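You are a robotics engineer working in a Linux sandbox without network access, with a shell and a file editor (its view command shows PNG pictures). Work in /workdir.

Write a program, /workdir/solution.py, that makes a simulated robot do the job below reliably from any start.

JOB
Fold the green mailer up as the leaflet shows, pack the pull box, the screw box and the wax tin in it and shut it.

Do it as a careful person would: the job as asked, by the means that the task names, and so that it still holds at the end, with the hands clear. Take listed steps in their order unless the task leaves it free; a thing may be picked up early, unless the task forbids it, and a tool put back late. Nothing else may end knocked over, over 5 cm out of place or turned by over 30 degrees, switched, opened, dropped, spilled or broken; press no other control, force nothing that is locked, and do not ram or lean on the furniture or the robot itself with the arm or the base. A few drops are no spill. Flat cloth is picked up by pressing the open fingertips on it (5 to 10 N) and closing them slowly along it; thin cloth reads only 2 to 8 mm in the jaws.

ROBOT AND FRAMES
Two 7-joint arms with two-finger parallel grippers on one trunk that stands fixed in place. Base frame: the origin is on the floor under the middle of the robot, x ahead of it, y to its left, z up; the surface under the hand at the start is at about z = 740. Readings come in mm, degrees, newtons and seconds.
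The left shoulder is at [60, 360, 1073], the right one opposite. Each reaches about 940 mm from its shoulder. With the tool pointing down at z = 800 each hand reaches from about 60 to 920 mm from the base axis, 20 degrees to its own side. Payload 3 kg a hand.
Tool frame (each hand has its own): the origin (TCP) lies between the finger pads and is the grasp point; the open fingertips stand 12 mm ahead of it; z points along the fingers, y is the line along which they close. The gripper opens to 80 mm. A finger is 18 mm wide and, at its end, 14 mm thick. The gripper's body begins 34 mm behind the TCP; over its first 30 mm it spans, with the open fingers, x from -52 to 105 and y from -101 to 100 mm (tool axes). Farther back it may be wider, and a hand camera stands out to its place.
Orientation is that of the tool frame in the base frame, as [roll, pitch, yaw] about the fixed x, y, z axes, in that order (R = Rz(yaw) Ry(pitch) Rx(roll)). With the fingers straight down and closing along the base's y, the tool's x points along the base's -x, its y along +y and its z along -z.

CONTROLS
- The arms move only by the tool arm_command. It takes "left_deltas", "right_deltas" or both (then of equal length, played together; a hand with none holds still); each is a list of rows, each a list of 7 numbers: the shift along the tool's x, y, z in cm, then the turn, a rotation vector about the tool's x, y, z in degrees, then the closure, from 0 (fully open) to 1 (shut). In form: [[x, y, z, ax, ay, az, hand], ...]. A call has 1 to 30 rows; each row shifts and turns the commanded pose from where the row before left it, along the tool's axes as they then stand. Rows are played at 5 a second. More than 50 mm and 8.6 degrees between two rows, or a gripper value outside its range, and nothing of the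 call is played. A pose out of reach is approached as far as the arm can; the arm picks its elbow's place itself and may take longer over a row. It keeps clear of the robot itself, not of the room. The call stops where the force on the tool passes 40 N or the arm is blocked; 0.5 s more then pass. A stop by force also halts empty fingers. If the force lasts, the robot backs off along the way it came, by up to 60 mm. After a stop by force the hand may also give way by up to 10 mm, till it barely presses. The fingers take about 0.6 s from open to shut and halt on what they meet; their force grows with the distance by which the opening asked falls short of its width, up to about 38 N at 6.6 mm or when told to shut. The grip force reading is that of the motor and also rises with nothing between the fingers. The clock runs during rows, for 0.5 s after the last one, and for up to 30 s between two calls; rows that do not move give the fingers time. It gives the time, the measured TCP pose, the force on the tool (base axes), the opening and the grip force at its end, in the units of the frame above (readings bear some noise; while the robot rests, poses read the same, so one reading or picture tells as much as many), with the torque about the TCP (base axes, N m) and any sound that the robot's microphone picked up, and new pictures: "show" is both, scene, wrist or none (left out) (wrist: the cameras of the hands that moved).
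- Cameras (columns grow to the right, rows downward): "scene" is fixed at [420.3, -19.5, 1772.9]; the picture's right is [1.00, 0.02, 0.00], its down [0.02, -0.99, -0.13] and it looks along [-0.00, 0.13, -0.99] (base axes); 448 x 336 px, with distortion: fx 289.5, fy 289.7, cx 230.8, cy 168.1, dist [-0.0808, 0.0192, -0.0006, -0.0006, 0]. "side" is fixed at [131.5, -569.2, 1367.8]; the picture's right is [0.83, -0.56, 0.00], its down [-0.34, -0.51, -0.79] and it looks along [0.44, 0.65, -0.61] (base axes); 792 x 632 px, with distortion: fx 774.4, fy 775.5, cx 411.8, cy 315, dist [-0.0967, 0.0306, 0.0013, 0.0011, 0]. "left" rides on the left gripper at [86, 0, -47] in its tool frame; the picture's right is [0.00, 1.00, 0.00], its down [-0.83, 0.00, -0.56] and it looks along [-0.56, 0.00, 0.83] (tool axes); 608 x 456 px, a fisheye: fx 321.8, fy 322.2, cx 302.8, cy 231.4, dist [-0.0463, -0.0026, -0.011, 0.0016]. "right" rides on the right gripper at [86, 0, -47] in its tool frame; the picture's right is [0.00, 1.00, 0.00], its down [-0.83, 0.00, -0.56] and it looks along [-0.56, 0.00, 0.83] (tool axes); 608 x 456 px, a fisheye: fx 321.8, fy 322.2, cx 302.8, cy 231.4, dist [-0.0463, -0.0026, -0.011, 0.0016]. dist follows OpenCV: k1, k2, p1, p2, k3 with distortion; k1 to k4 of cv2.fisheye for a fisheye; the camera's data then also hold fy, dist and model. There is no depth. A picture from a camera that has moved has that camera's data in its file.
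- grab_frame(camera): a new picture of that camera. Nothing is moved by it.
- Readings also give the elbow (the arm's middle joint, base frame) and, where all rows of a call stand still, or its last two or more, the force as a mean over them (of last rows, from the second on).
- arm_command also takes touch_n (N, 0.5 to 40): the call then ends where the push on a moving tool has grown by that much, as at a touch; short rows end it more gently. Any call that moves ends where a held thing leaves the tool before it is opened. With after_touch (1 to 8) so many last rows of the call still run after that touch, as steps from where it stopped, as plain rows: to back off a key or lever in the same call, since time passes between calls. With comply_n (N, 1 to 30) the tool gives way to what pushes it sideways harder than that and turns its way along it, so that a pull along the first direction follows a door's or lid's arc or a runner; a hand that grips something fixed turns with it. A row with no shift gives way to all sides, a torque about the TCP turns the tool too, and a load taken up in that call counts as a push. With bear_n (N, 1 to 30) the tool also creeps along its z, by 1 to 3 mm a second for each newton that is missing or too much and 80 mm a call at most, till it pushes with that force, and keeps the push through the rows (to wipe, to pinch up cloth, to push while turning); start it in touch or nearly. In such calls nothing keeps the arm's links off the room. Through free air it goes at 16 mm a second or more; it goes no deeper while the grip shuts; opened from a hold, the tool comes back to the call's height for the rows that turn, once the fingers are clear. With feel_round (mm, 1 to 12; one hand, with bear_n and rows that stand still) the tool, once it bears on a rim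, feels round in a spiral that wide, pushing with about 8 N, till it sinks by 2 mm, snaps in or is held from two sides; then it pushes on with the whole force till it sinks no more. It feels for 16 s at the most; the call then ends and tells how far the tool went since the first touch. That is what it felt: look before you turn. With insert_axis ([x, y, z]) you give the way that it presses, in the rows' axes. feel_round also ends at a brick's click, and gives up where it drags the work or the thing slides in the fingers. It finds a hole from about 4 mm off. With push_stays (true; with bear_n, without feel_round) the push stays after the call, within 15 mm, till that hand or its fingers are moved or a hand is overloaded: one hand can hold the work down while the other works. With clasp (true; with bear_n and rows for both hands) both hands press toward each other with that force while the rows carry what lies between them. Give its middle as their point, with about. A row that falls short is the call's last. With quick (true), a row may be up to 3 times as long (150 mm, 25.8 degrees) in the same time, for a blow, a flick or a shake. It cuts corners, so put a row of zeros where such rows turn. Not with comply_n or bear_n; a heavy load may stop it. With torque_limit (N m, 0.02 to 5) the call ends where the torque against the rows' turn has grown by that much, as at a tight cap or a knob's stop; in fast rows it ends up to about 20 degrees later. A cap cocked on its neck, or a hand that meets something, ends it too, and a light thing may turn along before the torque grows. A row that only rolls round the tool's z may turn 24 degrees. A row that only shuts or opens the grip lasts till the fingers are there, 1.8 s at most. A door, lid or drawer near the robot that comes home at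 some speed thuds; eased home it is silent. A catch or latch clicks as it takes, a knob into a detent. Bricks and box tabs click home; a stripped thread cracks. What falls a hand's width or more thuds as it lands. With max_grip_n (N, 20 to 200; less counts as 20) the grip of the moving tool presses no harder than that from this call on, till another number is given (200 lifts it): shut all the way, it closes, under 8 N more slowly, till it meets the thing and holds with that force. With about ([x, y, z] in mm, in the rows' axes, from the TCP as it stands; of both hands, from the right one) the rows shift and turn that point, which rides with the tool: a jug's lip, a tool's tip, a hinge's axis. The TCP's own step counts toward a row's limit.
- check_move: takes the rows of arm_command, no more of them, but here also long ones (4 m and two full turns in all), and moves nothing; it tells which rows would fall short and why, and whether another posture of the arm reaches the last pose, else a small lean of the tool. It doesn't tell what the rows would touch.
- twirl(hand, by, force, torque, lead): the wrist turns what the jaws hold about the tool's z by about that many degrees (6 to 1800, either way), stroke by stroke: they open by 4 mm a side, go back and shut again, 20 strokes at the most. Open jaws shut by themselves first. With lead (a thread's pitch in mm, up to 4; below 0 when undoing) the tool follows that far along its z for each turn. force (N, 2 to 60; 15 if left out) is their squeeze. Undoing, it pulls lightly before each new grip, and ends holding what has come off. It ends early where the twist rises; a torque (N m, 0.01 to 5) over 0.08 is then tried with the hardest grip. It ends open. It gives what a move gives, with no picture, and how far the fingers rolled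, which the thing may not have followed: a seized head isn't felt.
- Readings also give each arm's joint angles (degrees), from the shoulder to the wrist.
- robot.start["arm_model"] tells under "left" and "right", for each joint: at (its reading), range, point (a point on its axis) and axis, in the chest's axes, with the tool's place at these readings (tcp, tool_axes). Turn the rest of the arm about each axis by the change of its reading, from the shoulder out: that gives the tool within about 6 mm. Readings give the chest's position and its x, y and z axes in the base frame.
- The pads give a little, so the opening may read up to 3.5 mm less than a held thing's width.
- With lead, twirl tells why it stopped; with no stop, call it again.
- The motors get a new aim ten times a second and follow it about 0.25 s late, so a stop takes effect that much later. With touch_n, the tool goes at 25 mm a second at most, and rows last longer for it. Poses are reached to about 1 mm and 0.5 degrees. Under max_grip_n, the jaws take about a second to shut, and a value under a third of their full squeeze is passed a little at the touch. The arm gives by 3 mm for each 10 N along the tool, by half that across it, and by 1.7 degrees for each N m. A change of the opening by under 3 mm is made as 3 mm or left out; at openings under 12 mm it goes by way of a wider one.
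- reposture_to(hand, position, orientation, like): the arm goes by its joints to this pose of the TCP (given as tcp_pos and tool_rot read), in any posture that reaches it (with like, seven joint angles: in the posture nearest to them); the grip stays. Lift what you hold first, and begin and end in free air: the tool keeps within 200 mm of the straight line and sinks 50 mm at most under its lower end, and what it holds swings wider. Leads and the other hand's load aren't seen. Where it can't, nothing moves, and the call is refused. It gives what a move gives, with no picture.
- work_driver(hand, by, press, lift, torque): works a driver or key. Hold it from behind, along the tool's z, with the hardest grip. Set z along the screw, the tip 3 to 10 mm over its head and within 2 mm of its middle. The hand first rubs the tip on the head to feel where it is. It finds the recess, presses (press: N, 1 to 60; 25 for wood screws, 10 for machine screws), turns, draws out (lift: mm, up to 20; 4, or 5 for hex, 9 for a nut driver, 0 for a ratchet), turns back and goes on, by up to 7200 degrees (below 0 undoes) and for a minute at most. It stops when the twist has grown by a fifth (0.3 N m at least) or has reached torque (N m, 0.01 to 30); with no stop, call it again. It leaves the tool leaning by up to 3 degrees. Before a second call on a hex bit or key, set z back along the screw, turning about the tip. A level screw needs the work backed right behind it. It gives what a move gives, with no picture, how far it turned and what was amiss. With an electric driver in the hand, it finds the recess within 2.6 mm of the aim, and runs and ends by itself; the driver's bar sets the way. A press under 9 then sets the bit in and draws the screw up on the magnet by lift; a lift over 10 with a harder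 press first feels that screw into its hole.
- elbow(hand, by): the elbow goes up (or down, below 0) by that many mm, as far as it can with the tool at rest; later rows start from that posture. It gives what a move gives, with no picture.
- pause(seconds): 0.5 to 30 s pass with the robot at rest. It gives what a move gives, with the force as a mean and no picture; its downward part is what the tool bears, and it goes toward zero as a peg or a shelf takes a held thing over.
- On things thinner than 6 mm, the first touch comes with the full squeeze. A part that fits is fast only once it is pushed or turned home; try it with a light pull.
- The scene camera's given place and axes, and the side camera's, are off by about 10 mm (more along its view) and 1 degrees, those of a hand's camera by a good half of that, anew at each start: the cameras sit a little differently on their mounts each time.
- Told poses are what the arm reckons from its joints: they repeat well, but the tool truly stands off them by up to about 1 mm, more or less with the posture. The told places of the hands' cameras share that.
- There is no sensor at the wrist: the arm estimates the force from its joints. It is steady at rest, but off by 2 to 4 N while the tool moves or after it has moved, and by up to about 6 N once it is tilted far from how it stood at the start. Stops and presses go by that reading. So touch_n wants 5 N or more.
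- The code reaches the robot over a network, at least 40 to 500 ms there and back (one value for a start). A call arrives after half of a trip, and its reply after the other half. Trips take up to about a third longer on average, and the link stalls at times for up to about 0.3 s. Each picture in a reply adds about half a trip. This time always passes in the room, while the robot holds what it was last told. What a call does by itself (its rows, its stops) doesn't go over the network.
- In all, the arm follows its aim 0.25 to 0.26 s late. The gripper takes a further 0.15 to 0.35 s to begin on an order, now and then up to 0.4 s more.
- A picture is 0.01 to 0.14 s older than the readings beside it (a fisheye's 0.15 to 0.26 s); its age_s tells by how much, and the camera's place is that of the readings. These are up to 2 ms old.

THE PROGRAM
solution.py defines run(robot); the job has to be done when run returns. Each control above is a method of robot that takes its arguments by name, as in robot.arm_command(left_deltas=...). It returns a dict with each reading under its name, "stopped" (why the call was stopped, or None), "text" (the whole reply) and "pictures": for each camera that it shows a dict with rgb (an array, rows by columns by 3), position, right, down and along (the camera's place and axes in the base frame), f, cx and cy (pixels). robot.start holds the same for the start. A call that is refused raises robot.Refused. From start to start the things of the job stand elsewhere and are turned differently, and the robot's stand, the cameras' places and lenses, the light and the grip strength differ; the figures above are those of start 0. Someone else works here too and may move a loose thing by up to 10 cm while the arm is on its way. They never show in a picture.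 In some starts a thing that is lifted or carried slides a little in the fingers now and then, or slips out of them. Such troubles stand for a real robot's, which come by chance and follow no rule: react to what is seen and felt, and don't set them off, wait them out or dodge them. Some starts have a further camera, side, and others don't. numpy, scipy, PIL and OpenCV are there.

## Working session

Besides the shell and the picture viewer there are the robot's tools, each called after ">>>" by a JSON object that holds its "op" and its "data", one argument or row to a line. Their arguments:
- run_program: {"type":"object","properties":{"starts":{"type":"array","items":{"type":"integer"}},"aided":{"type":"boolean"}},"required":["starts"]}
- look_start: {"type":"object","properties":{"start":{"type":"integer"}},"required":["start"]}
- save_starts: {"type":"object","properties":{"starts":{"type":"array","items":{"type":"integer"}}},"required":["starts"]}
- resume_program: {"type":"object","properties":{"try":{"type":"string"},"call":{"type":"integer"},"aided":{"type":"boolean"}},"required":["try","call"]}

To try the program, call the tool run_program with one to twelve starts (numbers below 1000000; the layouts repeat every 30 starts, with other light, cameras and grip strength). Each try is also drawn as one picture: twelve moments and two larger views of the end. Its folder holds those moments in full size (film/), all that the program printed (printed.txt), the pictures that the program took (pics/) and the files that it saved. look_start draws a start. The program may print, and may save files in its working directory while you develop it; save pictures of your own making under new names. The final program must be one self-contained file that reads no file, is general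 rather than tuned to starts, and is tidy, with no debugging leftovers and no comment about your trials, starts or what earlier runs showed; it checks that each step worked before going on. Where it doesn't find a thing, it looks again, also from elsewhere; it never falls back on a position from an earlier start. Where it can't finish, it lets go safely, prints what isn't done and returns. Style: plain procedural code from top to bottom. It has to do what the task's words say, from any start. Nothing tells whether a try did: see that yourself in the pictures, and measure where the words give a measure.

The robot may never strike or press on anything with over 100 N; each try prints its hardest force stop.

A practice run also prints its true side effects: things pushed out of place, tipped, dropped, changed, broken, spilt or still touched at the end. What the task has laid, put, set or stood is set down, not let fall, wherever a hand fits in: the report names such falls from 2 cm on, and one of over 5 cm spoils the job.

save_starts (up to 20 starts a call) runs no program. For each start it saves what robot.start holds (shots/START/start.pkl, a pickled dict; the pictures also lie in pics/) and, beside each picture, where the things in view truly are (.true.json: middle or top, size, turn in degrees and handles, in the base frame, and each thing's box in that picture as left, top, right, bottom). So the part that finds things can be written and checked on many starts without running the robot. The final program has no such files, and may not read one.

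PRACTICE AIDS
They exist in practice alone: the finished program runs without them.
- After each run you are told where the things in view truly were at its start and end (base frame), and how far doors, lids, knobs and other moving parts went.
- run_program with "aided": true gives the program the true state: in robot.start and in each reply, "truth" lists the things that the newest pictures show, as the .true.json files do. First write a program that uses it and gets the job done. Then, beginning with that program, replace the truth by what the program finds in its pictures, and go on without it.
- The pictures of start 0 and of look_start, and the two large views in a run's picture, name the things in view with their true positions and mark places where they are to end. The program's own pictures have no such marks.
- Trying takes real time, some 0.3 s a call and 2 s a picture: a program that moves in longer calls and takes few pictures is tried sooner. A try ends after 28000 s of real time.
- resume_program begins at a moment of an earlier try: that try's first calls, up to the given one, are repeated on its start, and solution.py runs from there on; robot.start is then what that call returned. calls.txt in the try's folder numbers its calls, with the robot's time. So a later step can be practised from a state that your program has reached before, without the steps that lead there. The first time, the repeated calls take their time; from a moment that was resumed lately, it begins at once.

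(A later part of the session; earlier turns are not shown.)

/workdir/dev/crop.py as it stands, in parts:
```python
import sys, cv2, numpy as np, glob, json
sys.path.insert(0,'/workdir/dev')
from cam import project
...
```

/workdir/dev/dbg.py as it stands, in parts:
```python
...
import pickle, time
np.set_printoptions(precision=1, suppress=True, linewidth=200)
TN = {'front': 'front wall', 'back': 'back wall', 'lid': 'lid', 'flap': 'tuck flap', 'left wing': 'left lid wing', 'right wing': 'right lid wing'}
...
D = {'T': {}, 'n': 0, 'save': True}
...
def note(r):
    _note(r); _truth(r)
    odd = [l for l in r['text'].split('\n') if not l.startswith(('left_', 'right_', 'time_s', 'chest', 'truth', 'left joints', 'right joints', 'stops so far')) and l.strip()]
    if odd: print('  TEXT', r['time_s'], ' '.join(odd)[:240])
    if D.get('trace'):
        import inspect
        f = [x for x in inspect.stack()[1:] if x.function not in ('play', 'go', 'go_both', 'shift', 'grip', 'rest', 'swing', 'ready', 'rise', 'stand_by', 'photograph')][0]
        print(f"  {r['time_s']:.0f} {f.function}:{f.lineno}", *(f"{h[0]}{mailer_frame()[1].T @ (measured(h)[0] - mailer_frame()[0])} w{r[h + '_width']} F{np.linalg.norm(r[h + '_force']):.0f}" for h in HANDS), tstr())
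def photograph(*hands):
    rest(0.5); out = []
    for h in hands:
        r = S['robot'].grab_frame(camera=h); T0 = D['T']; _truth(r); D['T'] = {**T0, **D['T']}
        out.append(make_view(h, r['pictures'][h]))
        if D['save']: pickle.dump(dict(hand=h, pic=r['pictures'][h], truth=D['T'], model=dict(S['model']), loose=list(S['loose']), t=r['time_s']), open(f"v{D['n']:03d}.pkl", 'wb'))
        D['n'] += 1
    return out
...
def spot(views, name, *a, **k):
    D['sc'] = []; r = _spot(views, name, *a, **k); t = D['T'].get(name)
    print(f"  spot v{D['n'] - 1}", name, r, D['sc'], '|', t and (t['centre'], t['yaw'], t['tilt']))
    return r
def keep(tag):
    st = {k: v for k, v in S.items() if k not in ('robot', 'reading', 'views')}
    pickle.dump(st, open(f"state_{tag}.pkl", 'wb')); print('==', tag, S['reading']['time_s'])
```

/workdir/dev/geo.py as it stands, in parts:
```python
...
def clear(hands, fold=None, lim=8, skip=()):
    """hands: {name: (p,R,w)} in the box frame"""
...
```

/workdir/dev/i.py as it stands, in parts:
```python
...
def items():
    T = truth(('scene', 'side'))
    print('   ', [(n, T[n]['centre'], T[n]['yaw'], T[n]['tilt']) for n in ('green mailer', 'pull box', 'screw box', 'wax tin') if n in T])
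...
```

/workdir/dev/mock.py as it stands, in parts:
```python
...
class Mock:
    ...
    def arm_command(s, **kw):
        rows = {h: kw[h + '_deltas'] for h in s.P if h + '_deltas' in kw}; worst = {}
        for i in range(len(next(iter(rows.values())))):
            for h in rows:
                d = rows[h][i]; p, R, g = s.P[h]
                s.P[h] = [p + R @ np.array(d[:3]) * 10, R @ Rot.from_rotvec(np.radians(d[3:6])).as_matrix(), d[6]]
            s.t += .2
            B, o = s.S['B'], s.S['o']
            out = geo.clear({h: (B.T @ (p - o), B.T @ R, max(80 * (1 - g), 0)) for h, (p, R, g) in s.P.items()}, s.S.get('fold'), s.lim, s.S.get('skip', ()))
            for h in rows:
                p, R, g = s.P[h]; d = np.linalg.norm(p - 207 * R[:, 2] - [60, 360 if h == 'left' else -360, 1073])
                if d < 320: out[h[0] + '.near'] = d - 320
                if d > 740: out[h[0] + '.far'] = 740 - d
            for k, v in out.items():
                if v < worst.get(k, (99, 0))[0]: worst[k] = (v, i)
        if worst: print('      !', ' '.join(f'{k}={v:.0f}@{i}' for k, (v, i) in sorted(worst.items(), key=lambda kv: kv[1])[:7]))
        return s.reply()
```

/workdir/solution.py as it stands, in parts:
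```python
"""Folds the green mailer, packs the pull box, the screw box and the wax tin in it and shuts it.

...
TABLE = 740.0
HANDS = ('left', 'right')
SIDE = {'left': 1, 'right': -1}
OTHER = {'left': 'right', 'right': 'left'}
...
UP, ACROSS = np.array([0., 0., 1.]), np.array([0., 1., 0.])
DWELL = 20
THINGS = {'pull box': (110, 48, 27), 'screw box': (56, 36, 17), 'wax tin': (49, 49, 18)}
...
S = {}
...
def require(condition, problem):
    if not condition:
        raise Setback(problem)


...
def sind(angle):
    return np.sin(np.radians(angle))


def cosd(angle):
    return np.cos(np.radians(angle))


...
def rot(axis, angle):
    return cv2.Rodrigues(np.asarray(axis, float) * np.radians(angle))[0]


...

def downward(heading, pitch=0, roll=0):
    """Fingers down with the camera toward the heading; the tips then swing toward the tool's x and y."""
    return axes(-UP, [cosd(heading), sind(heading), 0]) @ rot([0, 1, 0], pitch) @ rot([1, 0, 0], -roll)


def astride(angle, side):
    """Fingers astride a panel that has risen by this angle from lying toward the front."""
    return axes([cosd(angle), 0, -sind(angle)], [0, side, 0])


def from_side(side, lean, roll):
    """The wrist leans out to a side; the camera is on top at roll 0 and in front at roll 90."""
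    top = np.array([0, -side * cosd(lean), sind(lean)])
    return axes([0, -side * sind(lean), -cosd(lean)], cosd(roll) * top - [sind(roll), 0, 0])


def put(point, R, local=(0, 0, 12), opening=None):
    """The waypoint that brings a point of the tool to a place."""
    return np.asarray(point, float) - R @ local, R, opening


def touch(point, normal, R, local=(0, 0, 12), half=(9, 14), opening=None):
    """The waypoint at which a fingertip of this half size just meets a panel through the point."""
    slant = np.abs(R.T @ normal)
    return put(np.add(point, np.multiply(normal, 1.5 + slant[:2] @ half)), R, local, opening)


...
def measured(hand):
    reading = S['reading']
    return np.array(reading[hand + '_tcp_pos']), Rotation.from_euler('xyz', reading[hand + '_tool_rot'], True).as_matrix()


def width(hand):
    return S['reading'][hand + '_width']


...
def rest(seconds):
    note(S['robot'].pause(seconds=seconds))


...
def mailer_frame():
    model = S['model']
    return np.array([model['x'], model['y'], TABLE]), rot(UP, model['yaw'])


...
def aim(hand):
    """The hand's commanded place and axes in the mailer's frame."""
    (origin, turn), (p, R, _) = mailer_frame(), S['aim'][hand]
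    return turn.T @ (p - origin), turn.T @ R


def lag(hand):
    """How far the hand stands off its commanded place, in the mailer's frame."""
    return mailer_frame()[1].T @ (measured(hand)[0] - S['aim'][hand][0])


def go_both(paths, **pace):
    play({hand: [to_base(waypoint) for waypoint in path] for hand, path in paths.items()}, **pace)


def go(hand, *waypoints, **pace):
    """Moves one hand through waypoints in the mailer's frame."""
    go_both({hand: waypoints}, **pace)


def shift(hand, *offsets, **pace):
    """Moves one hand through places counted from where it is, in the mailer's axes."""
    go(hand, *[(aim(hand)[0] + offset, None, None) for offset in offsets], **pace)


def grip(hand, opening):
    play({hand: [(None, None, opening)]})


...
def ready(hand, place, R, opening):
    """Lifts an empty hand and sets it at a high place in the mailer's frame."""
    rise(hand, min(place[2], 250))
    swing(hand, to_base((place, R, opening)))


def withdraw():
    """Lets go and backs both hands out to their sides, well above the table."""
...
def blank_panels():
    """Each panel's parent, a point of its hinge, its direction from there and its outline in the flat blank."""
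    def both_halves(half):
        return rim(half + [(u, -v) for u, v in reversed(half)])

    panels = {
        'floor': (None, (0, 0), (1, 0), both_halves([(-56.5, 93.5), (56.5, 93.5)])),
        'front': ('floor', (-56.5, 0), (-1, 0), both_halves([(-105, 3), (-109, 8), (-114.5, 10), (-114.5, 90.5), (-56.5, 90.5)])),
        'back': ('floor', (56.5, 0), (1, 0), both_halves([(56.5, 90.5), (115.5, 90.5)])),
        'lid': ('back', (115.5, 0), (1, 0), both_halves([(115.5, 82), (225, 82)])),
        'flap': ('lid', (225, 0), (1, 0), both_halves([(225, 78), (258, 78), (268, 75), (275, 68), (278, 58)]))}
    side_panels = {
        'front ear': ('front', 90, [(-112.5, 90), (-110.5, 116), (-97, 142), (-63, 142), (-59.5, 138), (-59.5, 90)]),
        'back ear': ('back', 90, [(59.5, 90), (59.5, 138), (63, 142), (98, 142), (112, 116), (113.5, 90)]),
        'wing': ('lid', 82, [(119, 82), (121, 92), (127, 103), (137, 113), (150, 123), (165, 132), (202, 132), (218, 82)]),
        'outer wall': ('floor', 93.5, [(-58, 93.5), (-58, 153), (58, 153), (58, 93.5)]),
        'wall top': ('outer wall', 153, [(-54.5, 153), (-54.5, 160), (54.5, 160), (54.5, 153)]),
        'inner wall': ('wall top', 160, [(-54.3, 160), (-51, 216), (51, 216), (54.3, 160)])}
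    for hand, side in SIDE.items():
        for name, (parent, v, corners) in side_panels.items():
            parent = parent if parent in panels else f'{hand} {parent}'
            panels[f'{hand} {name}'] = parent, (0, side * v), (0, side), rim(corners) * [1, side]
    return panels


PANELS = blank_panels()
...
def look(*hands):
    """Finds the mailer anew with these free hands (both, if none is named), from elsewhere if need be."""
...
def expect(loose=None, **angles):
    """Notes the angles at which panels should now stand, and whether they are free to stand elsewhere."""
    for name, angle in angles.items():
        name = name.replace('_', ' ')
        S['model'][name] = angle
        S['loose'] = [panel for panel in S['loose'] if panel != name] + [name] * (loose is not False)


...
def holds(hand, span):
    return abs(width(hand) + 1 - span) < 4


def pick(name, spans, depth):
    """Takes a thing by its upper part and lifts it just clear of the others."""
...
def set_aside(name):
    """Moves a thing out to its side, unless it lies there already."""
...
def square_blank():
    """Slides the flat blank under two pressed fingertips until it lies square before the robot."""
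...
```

```bash
cd /workdir; cat > src/4_tray.py <<'E'
# ---------------------------------------------------------------- raising the back and the front wall

def holds_card(hand, layers=1):
    return abs(width(hand) - 3 * layers) < 1.2 + 0.4 * layers


def lift_front_edge(squeeze):
    """The left hand pins the back wall; a right finger pad presses on the front edge and lifts it by friction."""
    pin, R = downward(180, 42), astride(87.5, -1)

    def pad(angle, depth, dw=0):
        radius, tilt = 171 - depth, 6 * min(angle / 12, 1)
        point = [56.5 - radius * cosd(angle) + tilt * sind(angle), -62, 0.6 + radius * sind(angle) + tilt * cosd(angle) + dw]
        return put(point, R, (0, 38, 12), 76)

    ready('left', [60, 200, 250], pin, 72)
    ready('right', [-80, -140, 250], R, 76)
    go_both({'left': [put([78, 60, 120], pin, (-9, 0, 12)), put([78, -45, 10], pin, (-9, 0, 12))],
             'right': [pad(0, -10, 150), pad(0, -10, 10)]})
    go('left', put([78, -45, -2], pin, (-9, 0, 12)), step=1.5)
    go('right', pad(0, -6, 0.7), step=2)
    before = lag('left')[0] - lag('right')[0]
    go('right', pad(0, 6.3, 0.7), step=2)
    felt = lag('left')[0] - lag('right')[0] - before
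    depth = 6.3 + np.clip(squeeze - felt, -2.5, 3.5)
    go('right', pad(0, depth, 0.7), pad(0, depth, -3), step=1.5)
    go('right', *[pad(angle, depth - angle / 60) for angle in range(1, 44, 3)], step=4)
    rest(5)
    go('right', *[pad(angle, depth - angle / 60) for angle in range(40, 27, -3)], pad(20, depth - 3.3), pad(14, depth - 4.3), pad(14, -25), step=6)


def fork_front_edge(start):
    """Slips one right finger under the raised front edge, lifts it further and takes hold of it."""
    def fork(angle, radius):
        return put([56.5 - radius * cosd(angle), -62, 1.5 + radius * sind(angle)], astride(max(45, angle), -1), (0, 20, 0), 40)

    go('right', fork(start - 3, 200), fork(start - 3, 168), *[fork(angle, 168) for angle in np.arange(start + 4, 51, 5)], step=15)
    go('right', floor_raised(55), step=10)
    grip('right', 0)


def floor_raised(angle, front=0, dw=0):
    """Where the right hand holds the front wall when the floor stands at an angle and the wall is bent from it."""
    hinge = np.array([56.5 - 113 * cosd(angle), -62, 1.5 + 113 * sind(angle) + dw])
    return hinge + 52 * np.array([-cosd(angle + front), 0, sind(angle + front)]), astride(angle + front, -1), None


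def carry_to(x, waypoint):
    S['model'] = {**S['model'], 'x': x, 'y': 0, 'yaw': 0}
    go('right', waypoint, step=15)


def bend_back_wall():
    """Turns the floor over onto the lid by its front edge; laid down again, it leaves the back wall standing."""
    for squeeze in (5.2, 6.5, 4.2):
        look()
        lift_front_edge(squeeze)
        fork_front_edge(16)
        go('left', put([78, -45, 15], downward(180, 42), (-9, 0, 12)), step=3)
        shift('left', [20, 60, 70], [0, 230, 200])
        if holds_card('right'):
            break
        withdraw()
        square_blank()
    require(holds_card('right'), 'the front edge does not come up')
    carry_to(S['crease'], floor_raised(55))
    pin = downward(270, 42)
    ready('left', [130, 200, 250], pin, 66)
    go('left', put([180, 45, 100], pin, (-9, 0, 12)), put([180, 45, 10], pin, (-9, 0, 12)))
    go('left', put([180, 45, -1.5], pin, (-9, 0, 12)), step=1.5)
    go('right', *[floor_raised(angle, dw=-1) for angle in range(60, 106, 5)], step=15)
    shift('left', [0, 0, 16], step=3)
    shift('left', [0, 150, 100], [-80, 300, 230])
    for angle in range(110, 141, 5):
        behind = 0.6 * max(0, angle - 125)
        go('right', (floor_raised(angle, -behind)[0], astride(angle - 1.4 * behind, -1), None), step=15)
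    rest(DWELL)
    go('right', *[floor_raised(angle) for angle in range(130, 54, -5)], step=15)
    carry_to(S['flat'], floor_raised(55))
    go('right', *[floor_raised(angle, 55 - angle) for angle in range(50, -1, -5)], step=15)
    carry_to(S['work'], floor_raised(0, 55))
    go('right', *[floor_raised(0, angle, -1) for angle in range(60, 91, 5)], step=5)
    expect(back=68, front=48, lid=0, flap=0)
    grip('right', 40)
    shift('right', [-15, 0, 0], [-35, 0, 30], [-35, 0, 100], step=10)
    look()
    require(S['model']['back'] > 58, 'the back wall does not stay up')


def bend_front_wall():
    """The left hand pins the floor while the right fingertips push the front wall far over."""
    R = downward(180, -28)

    def push(angle):
        return touch([-56.5 - 46 * cosd(angle), -42, 1.5 + 46 * sind(angle)], [-sind(angle), 0, -cosd(angle)], R, opening=50)

    look()
    start = S['model']['front'] - 16
    ready('left', [11, 150, 260], downward(180, 7), 80)
    go('left', ([11, 88, 113], None, None), ([11, 88, 23], None, None))
    go('left', ([11, 88, 9.5], None, None), step=1.5)
    ready('right', [-130, -90, 250], R, 50)
    go('right', ([-150, -42, 100], R, None), ([-150, -42, 60], R, None), push(start))
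    go('right', *map(push, np.linspace(start, 120, 10)), step=10)
    go('right', *map(push, (128, 135, 145, 152, 158)), step=4)
    rest(DWELL)
    go('right', *map(push, range(150, 59, -10)), ([-150, -42, 60], R, None), step=10)
    go('right', ([-140, -70, 200], R, None))
    shift('left', [0, 0, 14], step=3)
    shift('left', [0, 0, 90], [-10, 70, 220])
    expect(front=93, left_front_ear=-30, right_front_ear=-30)
    look()
    require(S['model']['front'] > 80, 'the front wall does not stay up')


# ---------------------------------------------------------------- folding the side walls

def take_front_wall(hand, v):
    """Pinches the front wall, v from its middle on the hand's side, and presses the mailer to the table."""
    side, angle = SIDE[hand], S['model']['front']
    R, place = astride(90, side), np.array([-56.5, v * side, 46.5])
    over = place - [45 * cosd(angle), 0, 0]
    ready(hand, [-90, 170 * side, 260], R, 40)
    go(hand, (over + [-50, 0, 70], R, None), (over + [-10, 0, 50], R, None))
    go(hand, (over + [-4, 0, 0], R, None), step=15)
    go(hand, (place, R, 0))
    rest(0.5)
    require(holds_card(hand), 'the fingers missed the front wall')
    shift(hand, [0, 0, -3.5], step=2)
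    expect(front=90, loose=False)


def leave_front_wall(hand):
    shift(hand, [0, 0, 3.5])
    grip(hand, 40)
    shift(hand, [-4, 0, 55], [-50, 0, 70], [-50, 130 * SIDE[hand], 200], step=20)


def fold_ears(hand):
    """Pushes the front ear and then the back ear far in, until they stay across the side."""
    side, finger = SIDE[hand], (0, -25 * SIDE[hand], 12)
    outside, behind, inside = downward(180, 0, -22 * side), downward(180 + 90 * side, 65), downward(180, -26, -15 * side)

    def front(angle):
        point = [-56.5 + 42 * sind(angle), side * (90 + 42 * cosd(angle)), 42]
        return touch(point, [-cosd(angle), side * sind(angle), 0], outside, finger, (9, 7), 36)

    def back(angle, R):
        point = [56.5 - 44 * sind(angle), side * (90 + 44 * cosd(angle)), 36]
        return touch(point, [cosd(angle), side * sind(angle), 0], R, *((finger, (9, 7)) if R is inside else ()))

    ready(hand, [-20, 220 * side, 250], outside, 36)
    go(hand, put([-105, 135 * side, 90], outside, finger), front(-55))
    go(hand, *map(front, [*range(-45, 91, 15), *range(100, 146, 9)]), step=10)
    rest(DWELL)
    go(hand, *map(front, range(135, 59, -15)), put([-20, 160 * side, 80], outside, finger), step=15)
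    expect(**{hand + ' front ear': 86}, loose=False)
    go(hand, put([0, 200 * side, 120], outside, opening=0), put([100, 200 * side, 60], behind),
       put([100, 180 * side, 36], behind), put([100, 133 * side, 36], behind), step=25)
    go(hand, put([60, 133 * side, 36], behind), *[back(angle, behind) for angle in range(20, 91, 10)], step=10)
    go(hand, back(70, behind), back(50, behind), put([40, 170 * side, 45], behind), step=15)
    go(hand, put([0, 220 * side, 120], behind), put([-10, 170 * side, 90], inside, finger, 36), put([35, 148 * side, 36], inside, finger))
    go(hand, *[back(angle, inside) for angle in [*range(50, 101, 10), *range(110, 147, 9)]], step=10)
    rest(DWELL)
    go(hand, *[back(angle, inside) for angle in range(135, 59, -15)], put([10, 180 * side, 100], inside, finger), step=15)
    expect(**{hand + ' back ear': 83}, loose=False)


def raise_side(hand):
    """The holding hand tips the mailer so that this one gets under the side panel and can push it up."""
    side, holder, low = SIDE[hand], OTHER[hand], from_side(SIDE[hand], 46, 0)
    held, hinge = aim(holder), np.array([56.5, 0, 0])

    def tipped(angle, dw=3):
        return hinge + rot(ACROSS, angle) @ (held[0] + dw * UP - hinge), rot(ACROSS, angle) @ held[1], None

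    def under(angle, radius=108, R=low, u=-32):
        return touch([u, side * (93.5 + radius * cosd(angle)), 1.5 + radius * sind(angle)], [0, side * sind(angle), -cosd(angle)], R)

    def on_table(v, w):
        return put([-32, v * side, w], low, (-9, 0, 12))

    ready(hand, [-10, 220 * side, 200], low, 0)
    go_both({hand: [on_table(232, 100), on_table(232, 2)], holder: [tipped(0), tipped(18)]})
    go_both({hand: [on_table(217, 2), on_table(212, 12), under(22, 112), under(30, 110), under(35)],
             holder: [tipped(18), tipped(18), tipped(12), tipped(0, 5), tipped(0, 1.5)]}, step=5)
    go(hand, *[under(40 + 40 * k, R=from_side(side, 46 - 16 * k, 90 * k), u=-32 + 26 * k) for k in np.linspace(0, 1, 9)], step=10)
    require(holds_card(holder), 'the front wall slipped out')


def push_back_wall(hand):
    """Leaves the front wall and pushes the lid's top forward until the back wall stands square."""
    v, u = 50 * SIDE[hand], 56.5 + 190 * cosd(S['model']['back']) / sind(S['model']['back'])
    shift(hand, [0, 0, 2])
    grip(hand, 60)
    shift(hand, [0, 0, 70], step=10)
    go(hand, ([-20, v, 250], astride(90, SIDE[hand]), None), ([u - 4, v, 250], None, None), ([u - 4, v, 202], None, None))
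    go(hand, ([(u + 35) / 2, v, 210], None, None), ([18, v, 212], None, None), step=8)


def roll_side(hand):
    """One finger backs the outer wall while the other rolls the inner wall over it and into the floor's slots."""
    side, holder = SIDE[hand], OTHER[hand]

    def over(angle, lean, opening, spare=0):
        R = from_side(side, lean, 90)
        top = np.array([-6, side * (93.5 - 7 * sind(angle / 2)), 61 + 7 * cosd(angle / 2)])
        along, normal = np.array([0, -side * sind(angle), cosd(angle)]), [0, side * cosd(angle), sind(angle)]
        place = touch(top + 44 * along, normal, R, (0, -side * (opening / 2 + 7), 12), (9, 7))[0]
        gap = side * (place + R @ [0, side * opening / 2, 12])[1] - 95.5 - spare
        if angle > 70 or (angle > 30 and gap < 0):
            place = place + along * gap / sind(angle)
        return place, R, opening

    def seat(v, w, opening):
        return [-6, v * side, w], from_side(side, 0, 90), opening

    go(hand, over(-22, 30, 50), step=3)
    go(hand, *[over(angle, 35, 50, 6) for angle in range(-15, 66, 10)], step=6)
    go(hand, over(72, 35, 50, 5), over(80, 35, 50, 2), over(88, 33, 50), step=4)
    leaning = S['model']['back'] < 86
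    if leaning:
        push_back_wall(holder)
    else:
        leave_front_wall(holder)
    S['clicks'] = 0
    go(hand, over(95, 28, 44), over(100, 24, 38), over(110, 16, 38), over(120, 16, 38),
       over(130, 8, 38), over(137, 8, 38), over(144, 3, 38), step=4)
    for waypoint in (seat(80.5, 34, 30), seat(83.5, 29, 24), seat(83.5, 25.5, 24), seat(87, 25.5, 16), seat(90, 25.5, 0)):
        go(hand, waypoint, waypoint, step=2)
    rest(0.5)
    closed = holds_card(hand, 3)
    grip(hand, 32)
    shift(hand, [0, 0, 65], [-30, 130 * side, 125])
    if leaning:
        shift(holder, [40, 0, 0], [40, 0, 50], [-20, -120 * side, 70], step=15)
    expect(back=91, **{f'{hand} {panel}': angle for panel, angle in
                       (('front ear', 90), ('back ear', 90), ('outer wall', 90), ('wall top', 82), ('inner wall', 98))}, loose=False)
    require(closed, f'the {hand} side wall did not close')


def fold_side(hand):
    look()
    take_front_wall(OTHER[hand], 64)
    look(hand)
    fold_ears(hand)
    raise_side(hand)
    roll_side(hand)
    look()


E
cat > src/5_lid.py <<'E'
# ---------------------------------------------------------------- the lid's wings and flap

def fold_wing(hand):
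    """Pushes a wing of the upright lid far in while the other hand holds the front wall."""
    side, name, R = SIDE[hand], hand + ' wing', from_side(SIDE[hand], 65, 90)
    finger = (0, -22 * np.sign(R[2, 1]), 12)

    def push(angle):
        point = [56.5 - 42 * sind(angle), side * (82 + 42 * cosd(angle)), 125]
        return touch(point, [cosd(angle), side * sind(angle), 0], rot(UP, side * np.interp(angle, [90, 150], [0, 15])) @ R, finger, (9, 7))

    look()
    take_front_wall(OTHER[hand], 26)
    ready(hand, [70, 250 * side, 210], R, 30)
    go(hand, put([85, 200 * side, 125], R, finger), push(-25))
    go(hand, *map(push, [*range(0, 121, 15), 130, 140, 148, 155, 162]), step=8)
    rest(DWELL)
    go(hand, *map(push, range(140, 59, -15)), put([0, 220 * side, 150], R, finger), step=15)
    leave_front_wall(OTHER[hand])
    expect(**{name: 87})
    look()
    require(S['model'][name] > 78, f'the {name} does not stay folded')


def take_side_wall():
    """The left hand pinches its side wall near the front, leaning clear of the lid."""
    place, R = np.array([-29, 90, 52]), downward(180, -38)
    ready('left', [-50, 170, 250], downward(180), 44)
    go('left', (place + [-28, 30, 70], None, None), (place + [-20, 0, 40], R, None))
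    go('left', (place, R, None), step=15)
    grip('left', 0)
    require(holds_card('left', 3), 'the fingers missed the side wall')
    shift('left', [0, 0, -3], step=2)


def leave_side_wall():
    shift('left', [0, 0, 3])
    grip('left', 32)
    place = aim('left')[0]
    go('left', (place + [-20, 0, 27], None, None), (place + [-22, 55, 30], downward(180, -25), None),
       (place + [-15, 140, 55], downward(180), None), (place + [60, 200, 130], None, None), step=20)


def along_lid(angle):
    """The direction of a lid that has swung forward from upright by this angle."""
    return np.array([-sind(angle), 0, cosd(angle)])


def flap_crease(angle, v):
    return np.array([56.5, v, 60.5]) + 109.5 * along_lid(angle)


def fold_flap():
    """Holds the flap upright and carries it back and down, which creases the flap and leaves the lid wide open."""
    def hold(angle, reach=42):
        return flap_crease(angle, -35) + reach * UP, astride(90, -1), None

    look()
    take_side_wall()
    ready('right', [20, -150, 280], astride(90, -1), 48)
    go('right', hold(0, 90), hold(0))
    grip('right', 0)
    require(holds_card('right'), 'the fingers missed the flap')
    go('right', *map(hold, range(-5, -111, -5)), step=10)
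    rest(DWELL)
    go('right', *map(hold, range(-105, -59, 5)), step=10)
    grip('right', 40)
    go('right', hold(-60, 110), ([60, -200, 260], None, None))
    leave_side_wall()
    expect(lid=-60, flap=60)
    look()
    require(S['model']['lid'] < -50 and S['model']['flap'] > 45, 'the lid does not stay open')


# ---------------------------------------------------------------- packing

def bring_in(hand, name, R, place):
    """Carries a thing low to the mailer's side and lifts it over the wall to above a place (u, v)."""
    low, high = THINGS[name][2] + 25, THINGS[name][2] + 80
    side = SIDE[hand]
    go(hand, ([-20, 210 * side, low], R, None), step=25)
    go(hand, ([-20, 180 * side, high], R, None), ([*place, high], R, None), step=25)


def lies_inside(name):
    """The thing's u and v if it is seen on the mailer's floor, else None."""
    views = look()
    origin, turn = mailer_frame()
    seen = spot(views, name, origin, 90, floor=3)
    return None if seen is None else (turn.T @ (np.append(seen[:2], TABLE) - origin))[:2]


def pack_pull_box():
    """Sets the pull box down across the floor and slides it against the back wall."""
    name = 'pull box'
    set_aside(name)
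    look()
    hand, _, span = pick(name, [48], 13)
    S['things'][name] = None
    bring_in(hand, name, rot(ACROSS, -10) @ downward(90 * SIDE[hand]), (-12, 0))
    require(holds(hand, span), f'the {name} slipped out')
    go(hand, ([0, 0, 75], None, None), ([6, 0, 41], None, None), step=6)
    grip(hand, span + 6)
    go(hand, ([0, 0, 75], None, None), ([-20, 0, 140], None, None), step=10)
    go(hand, ([-32, 0, 140], downward(180), 48), ([-32, 0, 70], None, None))
    go(hand, ([-32, 0, 33], None, None), step=8)
    go(hand, ([-1, 0, 33], None, None), ([-8, 0, 33], None, None), step=4)
    go(hand, ([-20, 0, 200], None, None))
    seen = lies_inside(name)
    require(seen is not None and seen[0] > 26, f'the {name} does not lie at the back wall')


def pack_in_front(name, v):
    """Lowers a thing just behind the front wall and draws it back to the pull box, out of the flap's way."""
    length, breadth, height = THINGS[name]
    set_aside(name)
    look()
    hand, _, span = pick(name, [length], 13)
    S['things'][name] = None
    front, back, low = -52 + breadth / 2, 8 - breadth / 2, height + 15.5
    bring_in(hand, name, downward(180), (front + 14, v / 2))
    require(holds(hand, span), f'the {name} slipped out')
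    go(hand, ([front + 14, v * 0.7, height + 44], None, None), step=10)
    go(hand, ([front, v * 0.85, height + 40], None, None), ([front, v, low], None, None), ([back, v, low], None, None), step=5)
    shift(hand, [-1.5, 0, 0])
    grip(hand, span + 5.5)
    shift(hand, [0, 0, 40], step=8)
    go(hand, ([-20, v, 200], None, None))
    seen = lies_inside(name)
    require(seen is not None and seen[0] - breadth / 2 > -50, f'the {name} does not lie clear of the front wall')


# ---------------------------------------------------------------- shutting

def shut_lid():
    """One right finger swings the lid over by its flap and tucks the flap in; the other presses the lid home."""
    upright = astride(90, -1)

    def push_flap(lid, flap, pitch):
        R, heel = rot(ACROSS, -pitch) @ upright, 14 * (lid + flap - 90 < pitch)
        point = flap_crease(lid, -35) + (30 + heel) * along_lid(lid + flap) + 1.5 * along_lid(lid + flap - 90)
        return put(point, R, (0, 21 + heel, 12), 42)

    def swing_lid(angles, span, pitches):
        go('right', *[push_flap(angle, 88, np.interp(angle, span, pitches)) for angle in angles], step=8)

    def press_lid(lid, opening=80):
        point = flap_crease(lid, -35) - 31 * along_lid(lid) + 1.5 * along_lid(lid - 90)
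        return put(point, rot(ACROSS, -np.interp(lid, [68, 90], [22, 10])) @ upright, (0, -opening / 2, 12), opening)

    look()
    lid = S['model']['lid']
    start = push_flap(lid, S['model']['flap'] - 25, -15)
    take_side_wall()
    ready('right', [100, -170, 280], start[1], 42)
    go('right', (start[0] + 70 * UP, None, None), start)
    go('right', push_flap(lid, 60, -15), push_flap(lid + 2, 75, -15), step=6)
    swing_lid(np.linspace(lid + 8, 15, 11), [-30, 18], [-15, 0])
    leave_side_wall()
    swing_lid([22, 29, 36, 42, 48], [18, 48], [0, 15])
    backstop = downward(180, 45)
    ready('left', [90, 260, 200], backstop, 80)
    go('left', put([100, 150, 90], backstop, (9, 0, 12)), put([85, 20, 52], backstop, (9, 0, 12)))
    go('left', put([57.5, 20, 52], backstop, (9, 0, 12)), step=4)
    go('right', *[push_flap(lid, flap, np.interp(lid, [48, 64], [15, 22]))
                  for lid, flap in ((52, 99), (56, 109), (60, 112), (64, 112), (68, 106))], step=3)
    go('right', *[press_lid(68, opening) for opening in range(44, 81, 6)], *map(press_lid, (76, 84, 90, 93)), step=3)
    rest(DWELL)
    shift('left', [28, 0, 0], [40, 230, 70])
    shift('right', [0, 0, 12], step=3)
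    shift('right', [0, 0, 70], [50, -150, 160])
    expect(lid=90)
    expect(flap=90, left_wing=90, right_wing=90, loose=False)
    look()
    require(S['model']['lid'] > 86, 'the lid does not stay shut')


E
cat > src/9_run.py <<'E'
# ---------------------------------------------------------------- the job

STEPS = [
    ('find the mailer', survey, ()),
    ('clear the space round it', clear_space, ()),
    ('lay it square', square_blank, ()),
    ('raise the back wall', bend_back_wall, ()),
    ('raise the front wall', bend_front_wall, ()),
    ('fold the left side', fold_side, ('left',)),
    ('fold the right side', fold_side, ('right',)),
    ('fold the right wing', fold_wing, ('right',)),
    ('fold the left wing', fold_wing, ('left',)),
    ('fold the flap', fold_flap, ()),
    ('pack the pull box', pack_pull_box, ()),
    ('pack the screw box', pack_in_front, ('screw box', -26.5)),
    ('pack the wax tin', pack_in_front, ('wax tin', 30)),
    ('shut the lid', shut_lid, ())]


def begin(robot):
    S.clear()
    S.update(robot=robot, reading=robot.start, views=None, clicks=0, loose=[], sweeps=[500, 440, 560], things=dict.fromkeys(THINGS))
    S['aim'] = {hand: (*measured(hand), float(np.clip(width(hand), 0, 80))) for hand in HANDS}
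    S['model'] = dict.fromkeys(['x', 'y', 'yaw', *PANELS, *((hand, k) for hand in HANDS for k in range(6))], 0.0)


def run(robot):
    begin(robot)
    for number, (title, step, arguments) in enumerate(STEPS):
        for _ in range(3):
            try:
                step(*arguments)
                break
            except (Setback, robot.Refused) as problem:
                print(f'Could not {title}: {problem}')
                withdraw()
        else:
            print('Not done: ' + ', '.join(title for title, _, _ in STEPS[number:]))
            return
    print('The mailer is folded, packed and shut.')
E
python - <<'E'
s=open('/workdir/dev/dbg.py').read()
s=s.replace(", t=r['time_s'])",")")
s=s.replace("np.set_printoptions(","""import builtins
def print(*a):
    with open('log.txt', 'a') as f: builtins.print(*a, file=f)
np.set_printoptions(""",1)
s+='''D['trace'] = True
def run(robot):
    import traceback
    begin(robot); D['robot'] = robot
    if STATE:
        import base64; aim0 = S['aim']; S.update(pickle.loads(base64.b64decode(STATE))); D['n'] = 100
    for number, (title, step, arguments) in enumerate(STEPS):
        if not FIRST <= number <= LAST: continue
        for _ in range(TRIES):
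            try:
                step(*arguments); keep(number)
                if number == 0: print({k: S[k] for k in ('work', 'flat', 'crease', 'stand')})
                break
            except (Setback, robot.Refused) as problem:
                print(f'Could not {title}: {problem}', traceback.format_exc().split('\\n')[3:-2:3]); builtins.print(f'Could not {title}: {problem}')
                if TRIES > 1: withdraw()
        else: return
    builtins.print('ok')
'''
open('/workdir/dev/dbg.py','w').write(s)
E
cat > mk.sh <<'E'
# sh mk.sh FIRST LAST TRIES [run folder]  -> debug build;  sh mk.sh final -> clean build
if [ "$1" = final ]; then cat src/*.py > solution.py; exit; fi
cat src/*.py dev/dbg.py > solution.py
python - "$@" >> solution.py <<'P'
import sys,base64
f,l,t=map(int,sys.argv[1:4]); st=None
if len(sys.argv)>4:
    st=base64.b64encode(open(f'runs/{sys.argv[4]}/state_{f-1}.pkl','rb').read()).decode()
    import re
    tm=[x.split()[2] for x in open(f'runs/{sys.argv[4]}/log.txt') if x.startswith(f'== {f-1} ')][0]
    print([x.strip() for x in open(f'runs/{sys.argv[4]}/calls.txt') if abs(float(x.split()[1])-float(tm))<3],tm,file=sys.stderr)
print(f'FIRST, LAST, TRIES, STATE = {f}, {l}, {t}, {st!r}')
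P
E
cat > dev/dry.py <<'E'
"""Kinematic dry run of the clean program with clearance checks: python dev/dry.py work flat crease stand"""
import sys,glob; sys.path.insert(0,'/workdir/dev'); import geo, numpy as np, inspect
from scipy.spatial.transform import Rotation as Rot
G={}; exec(compile(''.join(open(f).read() for f in sorted(glob.glob('/workdir/src/*.py'))),'sol','exec'),G); S=G['S']
work,flat,crease,stand=map(float,sys.argv[1:5]); first,last=map(int,sys.argv[5:7])
N={'front':'FW','back':'BW','lid':'LID','flap':'TF'}
for h,k in(('left','L'),('right','R')):
    for a,b in(('front ear','fe'),('back ear','be'),('wing','wg'),('outer wall','ow'),('wall top','wt'),('inner wall','iw')): N[f'{h} {a}']=k+b
class Mock:
    class Refused(Exception): pass
    def __init__(s):
        s.P={h:[np.array([450.,170*v,1020]),G['downward'](90*v),0.] for h,v in G['SIDE'].items()}; s.t=0; s.start=s.reply()
    def reply(s):
        r={'time_s':round(s.t,1),'stopped':None,'text':''}
        for h,(p,R,g) in s.P.items(): r.update({h+'_tcp_pos':p.copy(),h+'_tool_rot':Rot.from_matrix(R).as_euler('xyz',degrees=True),h+'_width':80*(1-g)})
        return r
    def pause(s,seconds): s.t+=seconds; return s.reply()
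    def check(s,hands,worst,i):
        o,B=G['mailer_frame']()
        out=geo.clear({h:(B.T@(p-o),B.T@R,80*(1-g)) for h,(p,R,g) in s.P.items()},{N[k]:S['model'][k] for k in N},5,tuple(N.values())+('base',))
        for h in hands:
            p,R,g=s.P[h]; d=np.linalg.norm(p-207*R[:,2]-[60,360*G['SIDE'][h],1073])
            if d<310: out[h[0]+'.near']=d-310
            if d>750: out[h[0]+'.far']=750-d
            for n,A in geo.hand(p,R,80*(1-g)).items():
                Q=geo.pts(A[2],A[3])@A[0].T+A[1]; Q=Q[(Q[:,2]<1015)&(abs(Q[:,1])<330)]
                if len(Q):
                    d=(stand+.35*(Q[:,2]-740)-Q[:,0]).min()
                    if d<15: out[f'{h[0]}.{n}/easel']=d
        for k,v in out.items():
            if v<worst.get(k,(99,0))[0]: worst[k]=(v,i)
    def show(s,worst):
        f=[x for x in inspect.stack()[2:] if x.function not in('play','go','go_both','shift','grip','rest','swing','ready','rise','stand_by')][0]
        if worst: print(f.function,f.lineno,' '.join(f'{k}={v:.0f}@{i}' for k,(v,i) in sorted(worst.items(),key=lambda kv:kv[1])[:5]))
    def reposture_to(s,hand,position,orientation,like):
        p0,R0,g=s.P[hand]; R=Rot.from_euler('xyz',orientation,degrees=True).as_matrix(); rv=Rot.from_matrix(R0.T@R).as_rotvec(); w={}
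        for i in range(1,7):
            s.P[hand]=[p0+(np.array(position)-p0)*i/6,R0@Rot.from_rotvec(rv*i/6).as_matrix(),g]; s.check([hand],w,f's{i}')
        s.t+=2.5; s.show(w); return s.reply()
    def arm_command(s,**kw):
        rows={h:kw[h+'_deltas'] for h in s.P if h+'_deltas' in kw}; w={}; s.t+=.7; n=len(next(iter(rows.values())))
        for i in range(n):
            for h in rows:
                d=rows[h][i]; p,R,g=s.P[h]; assert np.linalg.norm(d[:3])<5 and np.linalg.norm(d[3:6])<8.6 and 0<=d[6]<=1
                s.P[h]=[p+R@np.array(d[:3])*10,R@Rot.from_rotvec(np.radians(d[3:6])).as_matrix(),d[6]]
            s.t+=.2
            if i%2 or i==n-1: s.check(rows,w,i)
        s.show(w); return s.reply()
r=Mock(); G['begin'](r); S.update(work=work,flat=flat,crease=crease,stand=stand); S['model'].update(x=flat)
S['things']={'pull box':np.array([500,440,0.]),'screw box':np.array([460,-440,90.]),'wax tin':np.array([580,-440,0.])}
G.update(photograph=lambda *h:[1],fit=lambda v:True,holds_card=lambda *a:True,holds=lambda *a:True,lies_inside=lambda n:(G['look'](),(31 if n=='pull box' else -15,0))[1],spot=lambda v,n,*a,**k:S['things'][n])
real=r.check
for i,(t,f,a) in enumerate(G['STEPS']):
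    if 3<=i<=last:
        r.check=real if i>=first else (lambda *a:None)
        f(*a); print('==',t,round(r.t))
E
time python dev/dry.py 450 420 400 720 3 13
```

```text
lift_front_edge 750 l.tip-/table=-2@7 l.tip+/table=-2@7
lift_front_edge 751 l.tip-/table=-2@1 l.tip+/table=-2@1
lift_front_edge 753 l.tip-/table=-2@1 l.tip+/table=-2@1 cam><body=5@6
lift_front_edge 756 r.tip+/table=-3@5 l.tip-/table=-2@1 l.tip+/table=-2@1 cam><body=3@1
lift_front_edge 757 cam><body=-13@19 l.tip-/table=-2@1 l.tip+/table=-2@1
lift_front_edge 757 cam><body=-6@1 cam><tip-=-4@13 l.tip-/table=-2@1 l.tip+/table=-2@1 cam><mid-=2@13
lift_front_edge 759 cam><body=-11@11 l.tip-/table=-2@1 l.tip+/table=-2@1 cam><mid-=2@3 cam><tip-=2@1
fork_front_edge 767 l.tip-/table=-2@1 l.tip+/table=-2@1
fork_front_edge 768 l.tip-/table=-2@0 l.tip+/table=-2@0
fork_front_edge 769 l.tip-/table=-2@0 l.tip+/table=-2@0
bend_back_wall 800 l.tip+/table=-2@7 l.tip-/table=-2@7
bend_back_wall 801 l.tip+/table=-2@1 l.tip-/table=-2@1
== raise the back wall 122
bend_front_wall 831 l.tip-/table=-4@8 l.tip+/table=-4@8 l.block/Lbe=5@8 l.block/BW=5@8
bend_front_wall 832 l.tip-/table=-4@s1 l.tip+/table=-4@s1 l.block/Lbe=5@s1 l.block/BW=5@s1
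bend_front_wall 832 l.tip-/table=-4@0 l.tip+/table=-4@0 l.block/Lbe=5@0 l.block/BW=5@0
bend_front_wall 833 l.tip-/table=-4@1 l.tip+/table=-4@1 l.block/Lbe=5@1 l.block/BW=5@1
bend_front_wall 834 l.tip-/table=-4@1 l.tip+/table=-4@1 l.block/Lbe=5@1 l.block/BW=5@1
bend_front_wall 835 l.tip-/table=-4@1 l.tip+/table=-4@1 l.block/Lbe=5@1 l.block/BW=5@1
bend_front_wall 837 l.tip-/table=-4@1 l.tip+/table=-4@1 l.block/Lbe=5@1 l.block/BW=5@1
bend_front_wall 838 l.tip-/table=-4@1 l.tip+/table=-4@1 l.block/Lbe=5@1 l.block/BW=5@1
== raise the front wall 178
fold_ears 890 l.body/Lbe=-3@12 l.body/Lwg=-1@12
roll_side 960 l.block/Lbe=1@3
roll_side 960 l.block/Lbe=-3@1 l.body/Lfe=3@1
roll_side 960 l.block/Lbe=-3@1 l.body/Lfe=3@1
roll_side 960 l.block/Lbe=-3@1 l.body/Lfe=3@1
roll_side 963 l.block/Lbe=-3@0 l.body/Lfe=3@0
== fold the left side 323
fold_ears 890 r.body/Rbe=-4@12 r.body/Rwg=-1@12
fold_ears 893 r.block/Rwg=3@12
raise_side 914 l.body/LID=-19@5 l.wrist/TF=-7@5 l.body/Lwg=-3@3
raise_side 915 l.body/LID=-19@9 l.wrist/TF=-7@1 l.body/Lwg=-3@11
roll_side 960 r.body/Rfe=3@1 r.body/Rbe=4@1
roll_side 960 r.body/Rfe=3@1 r.body/Rbe=4@1
roll_side 960 r.body/Rfe=3@1 r.body/Rbe=4@1
roll_side 963 r.body/Rfe=3@0 r.body/Rbe=4@0
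== fold the right side 460
fold_wing 997 r.block/Rwg=-5@23 r.body/TF=-1@23
fold_wing 999 r.block/Rwg=-4@1
== fold the right wing 518
fold_wing 997 l.block/Lwg=-5@23 l.body/TF=-1@23
fold_wing 999 l.block/Lwg=-4@1
== fold the left wing 577
fold_flap 1045 r.body/TF=-15@9 r.body/LID=2@21
fold_flap 1047 r.body/TF=-4@9
fold_flap 1048 r.body/TF=-4@0
== fold the flap 638
pack_pull_box 1083 l.body/LID=4@11
pack_pull_box 1084 l.body/LID=4@0
pack_pull_box 1087 l.body/Rwt=5@4 l.body/Lwt=5@4
pack_pull_box 1088 l.body/Rwt=5@1 l.body/Lwt=5@5
== pack the pull box 675
pack_in_front 1105 r.body/Rwt=4@9
pack_in_front 1106 r.body/Rwt=4@0
pack_in_front 1107 r.body/Rwt=4@0
== pack the screw box 704
look 437 block><body=-13@1
== pack the wax tin 734
shut_lid 1137 r.body/easel=13@7
shut_lid 1144 l.body/TF=-19@5 l.body/LID=-17@7 l.body/Lwg=-13@7 l.flange/TF=-6@8 l.stalk/TF=-4@7
shut_lid 1145 l.body/Lwg=-21@6 l.body/LID=-21@5 l.wrist/TF=-19@6 l.body/TF=-16@1 l.flange/TF=-12@5
shut_lid 1146 l.body/Lwg=-21@1 l.body/LID=-20@1 l.wrist/TF=-19@1 l.flange/TF=-12@1 l.flange/LID=-9@1
shut_lid 1148 l.body/Lwg=-21@1 l.body/LID=-20@1 l.wrist/TF=-19@1 l.flange/TF=-12@1 l.flange/LID=-9@1
shut_lid 1150 l.body/TF=-20@3 l.body/LID=-19@1 l.body/Lwg=-15@1 l.stalk/TF=-4@1 l.flange/TF=-3@1
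== shut the lid 815
real	0m13.994s
user	0m12.906s
sys	0m0.157s
```

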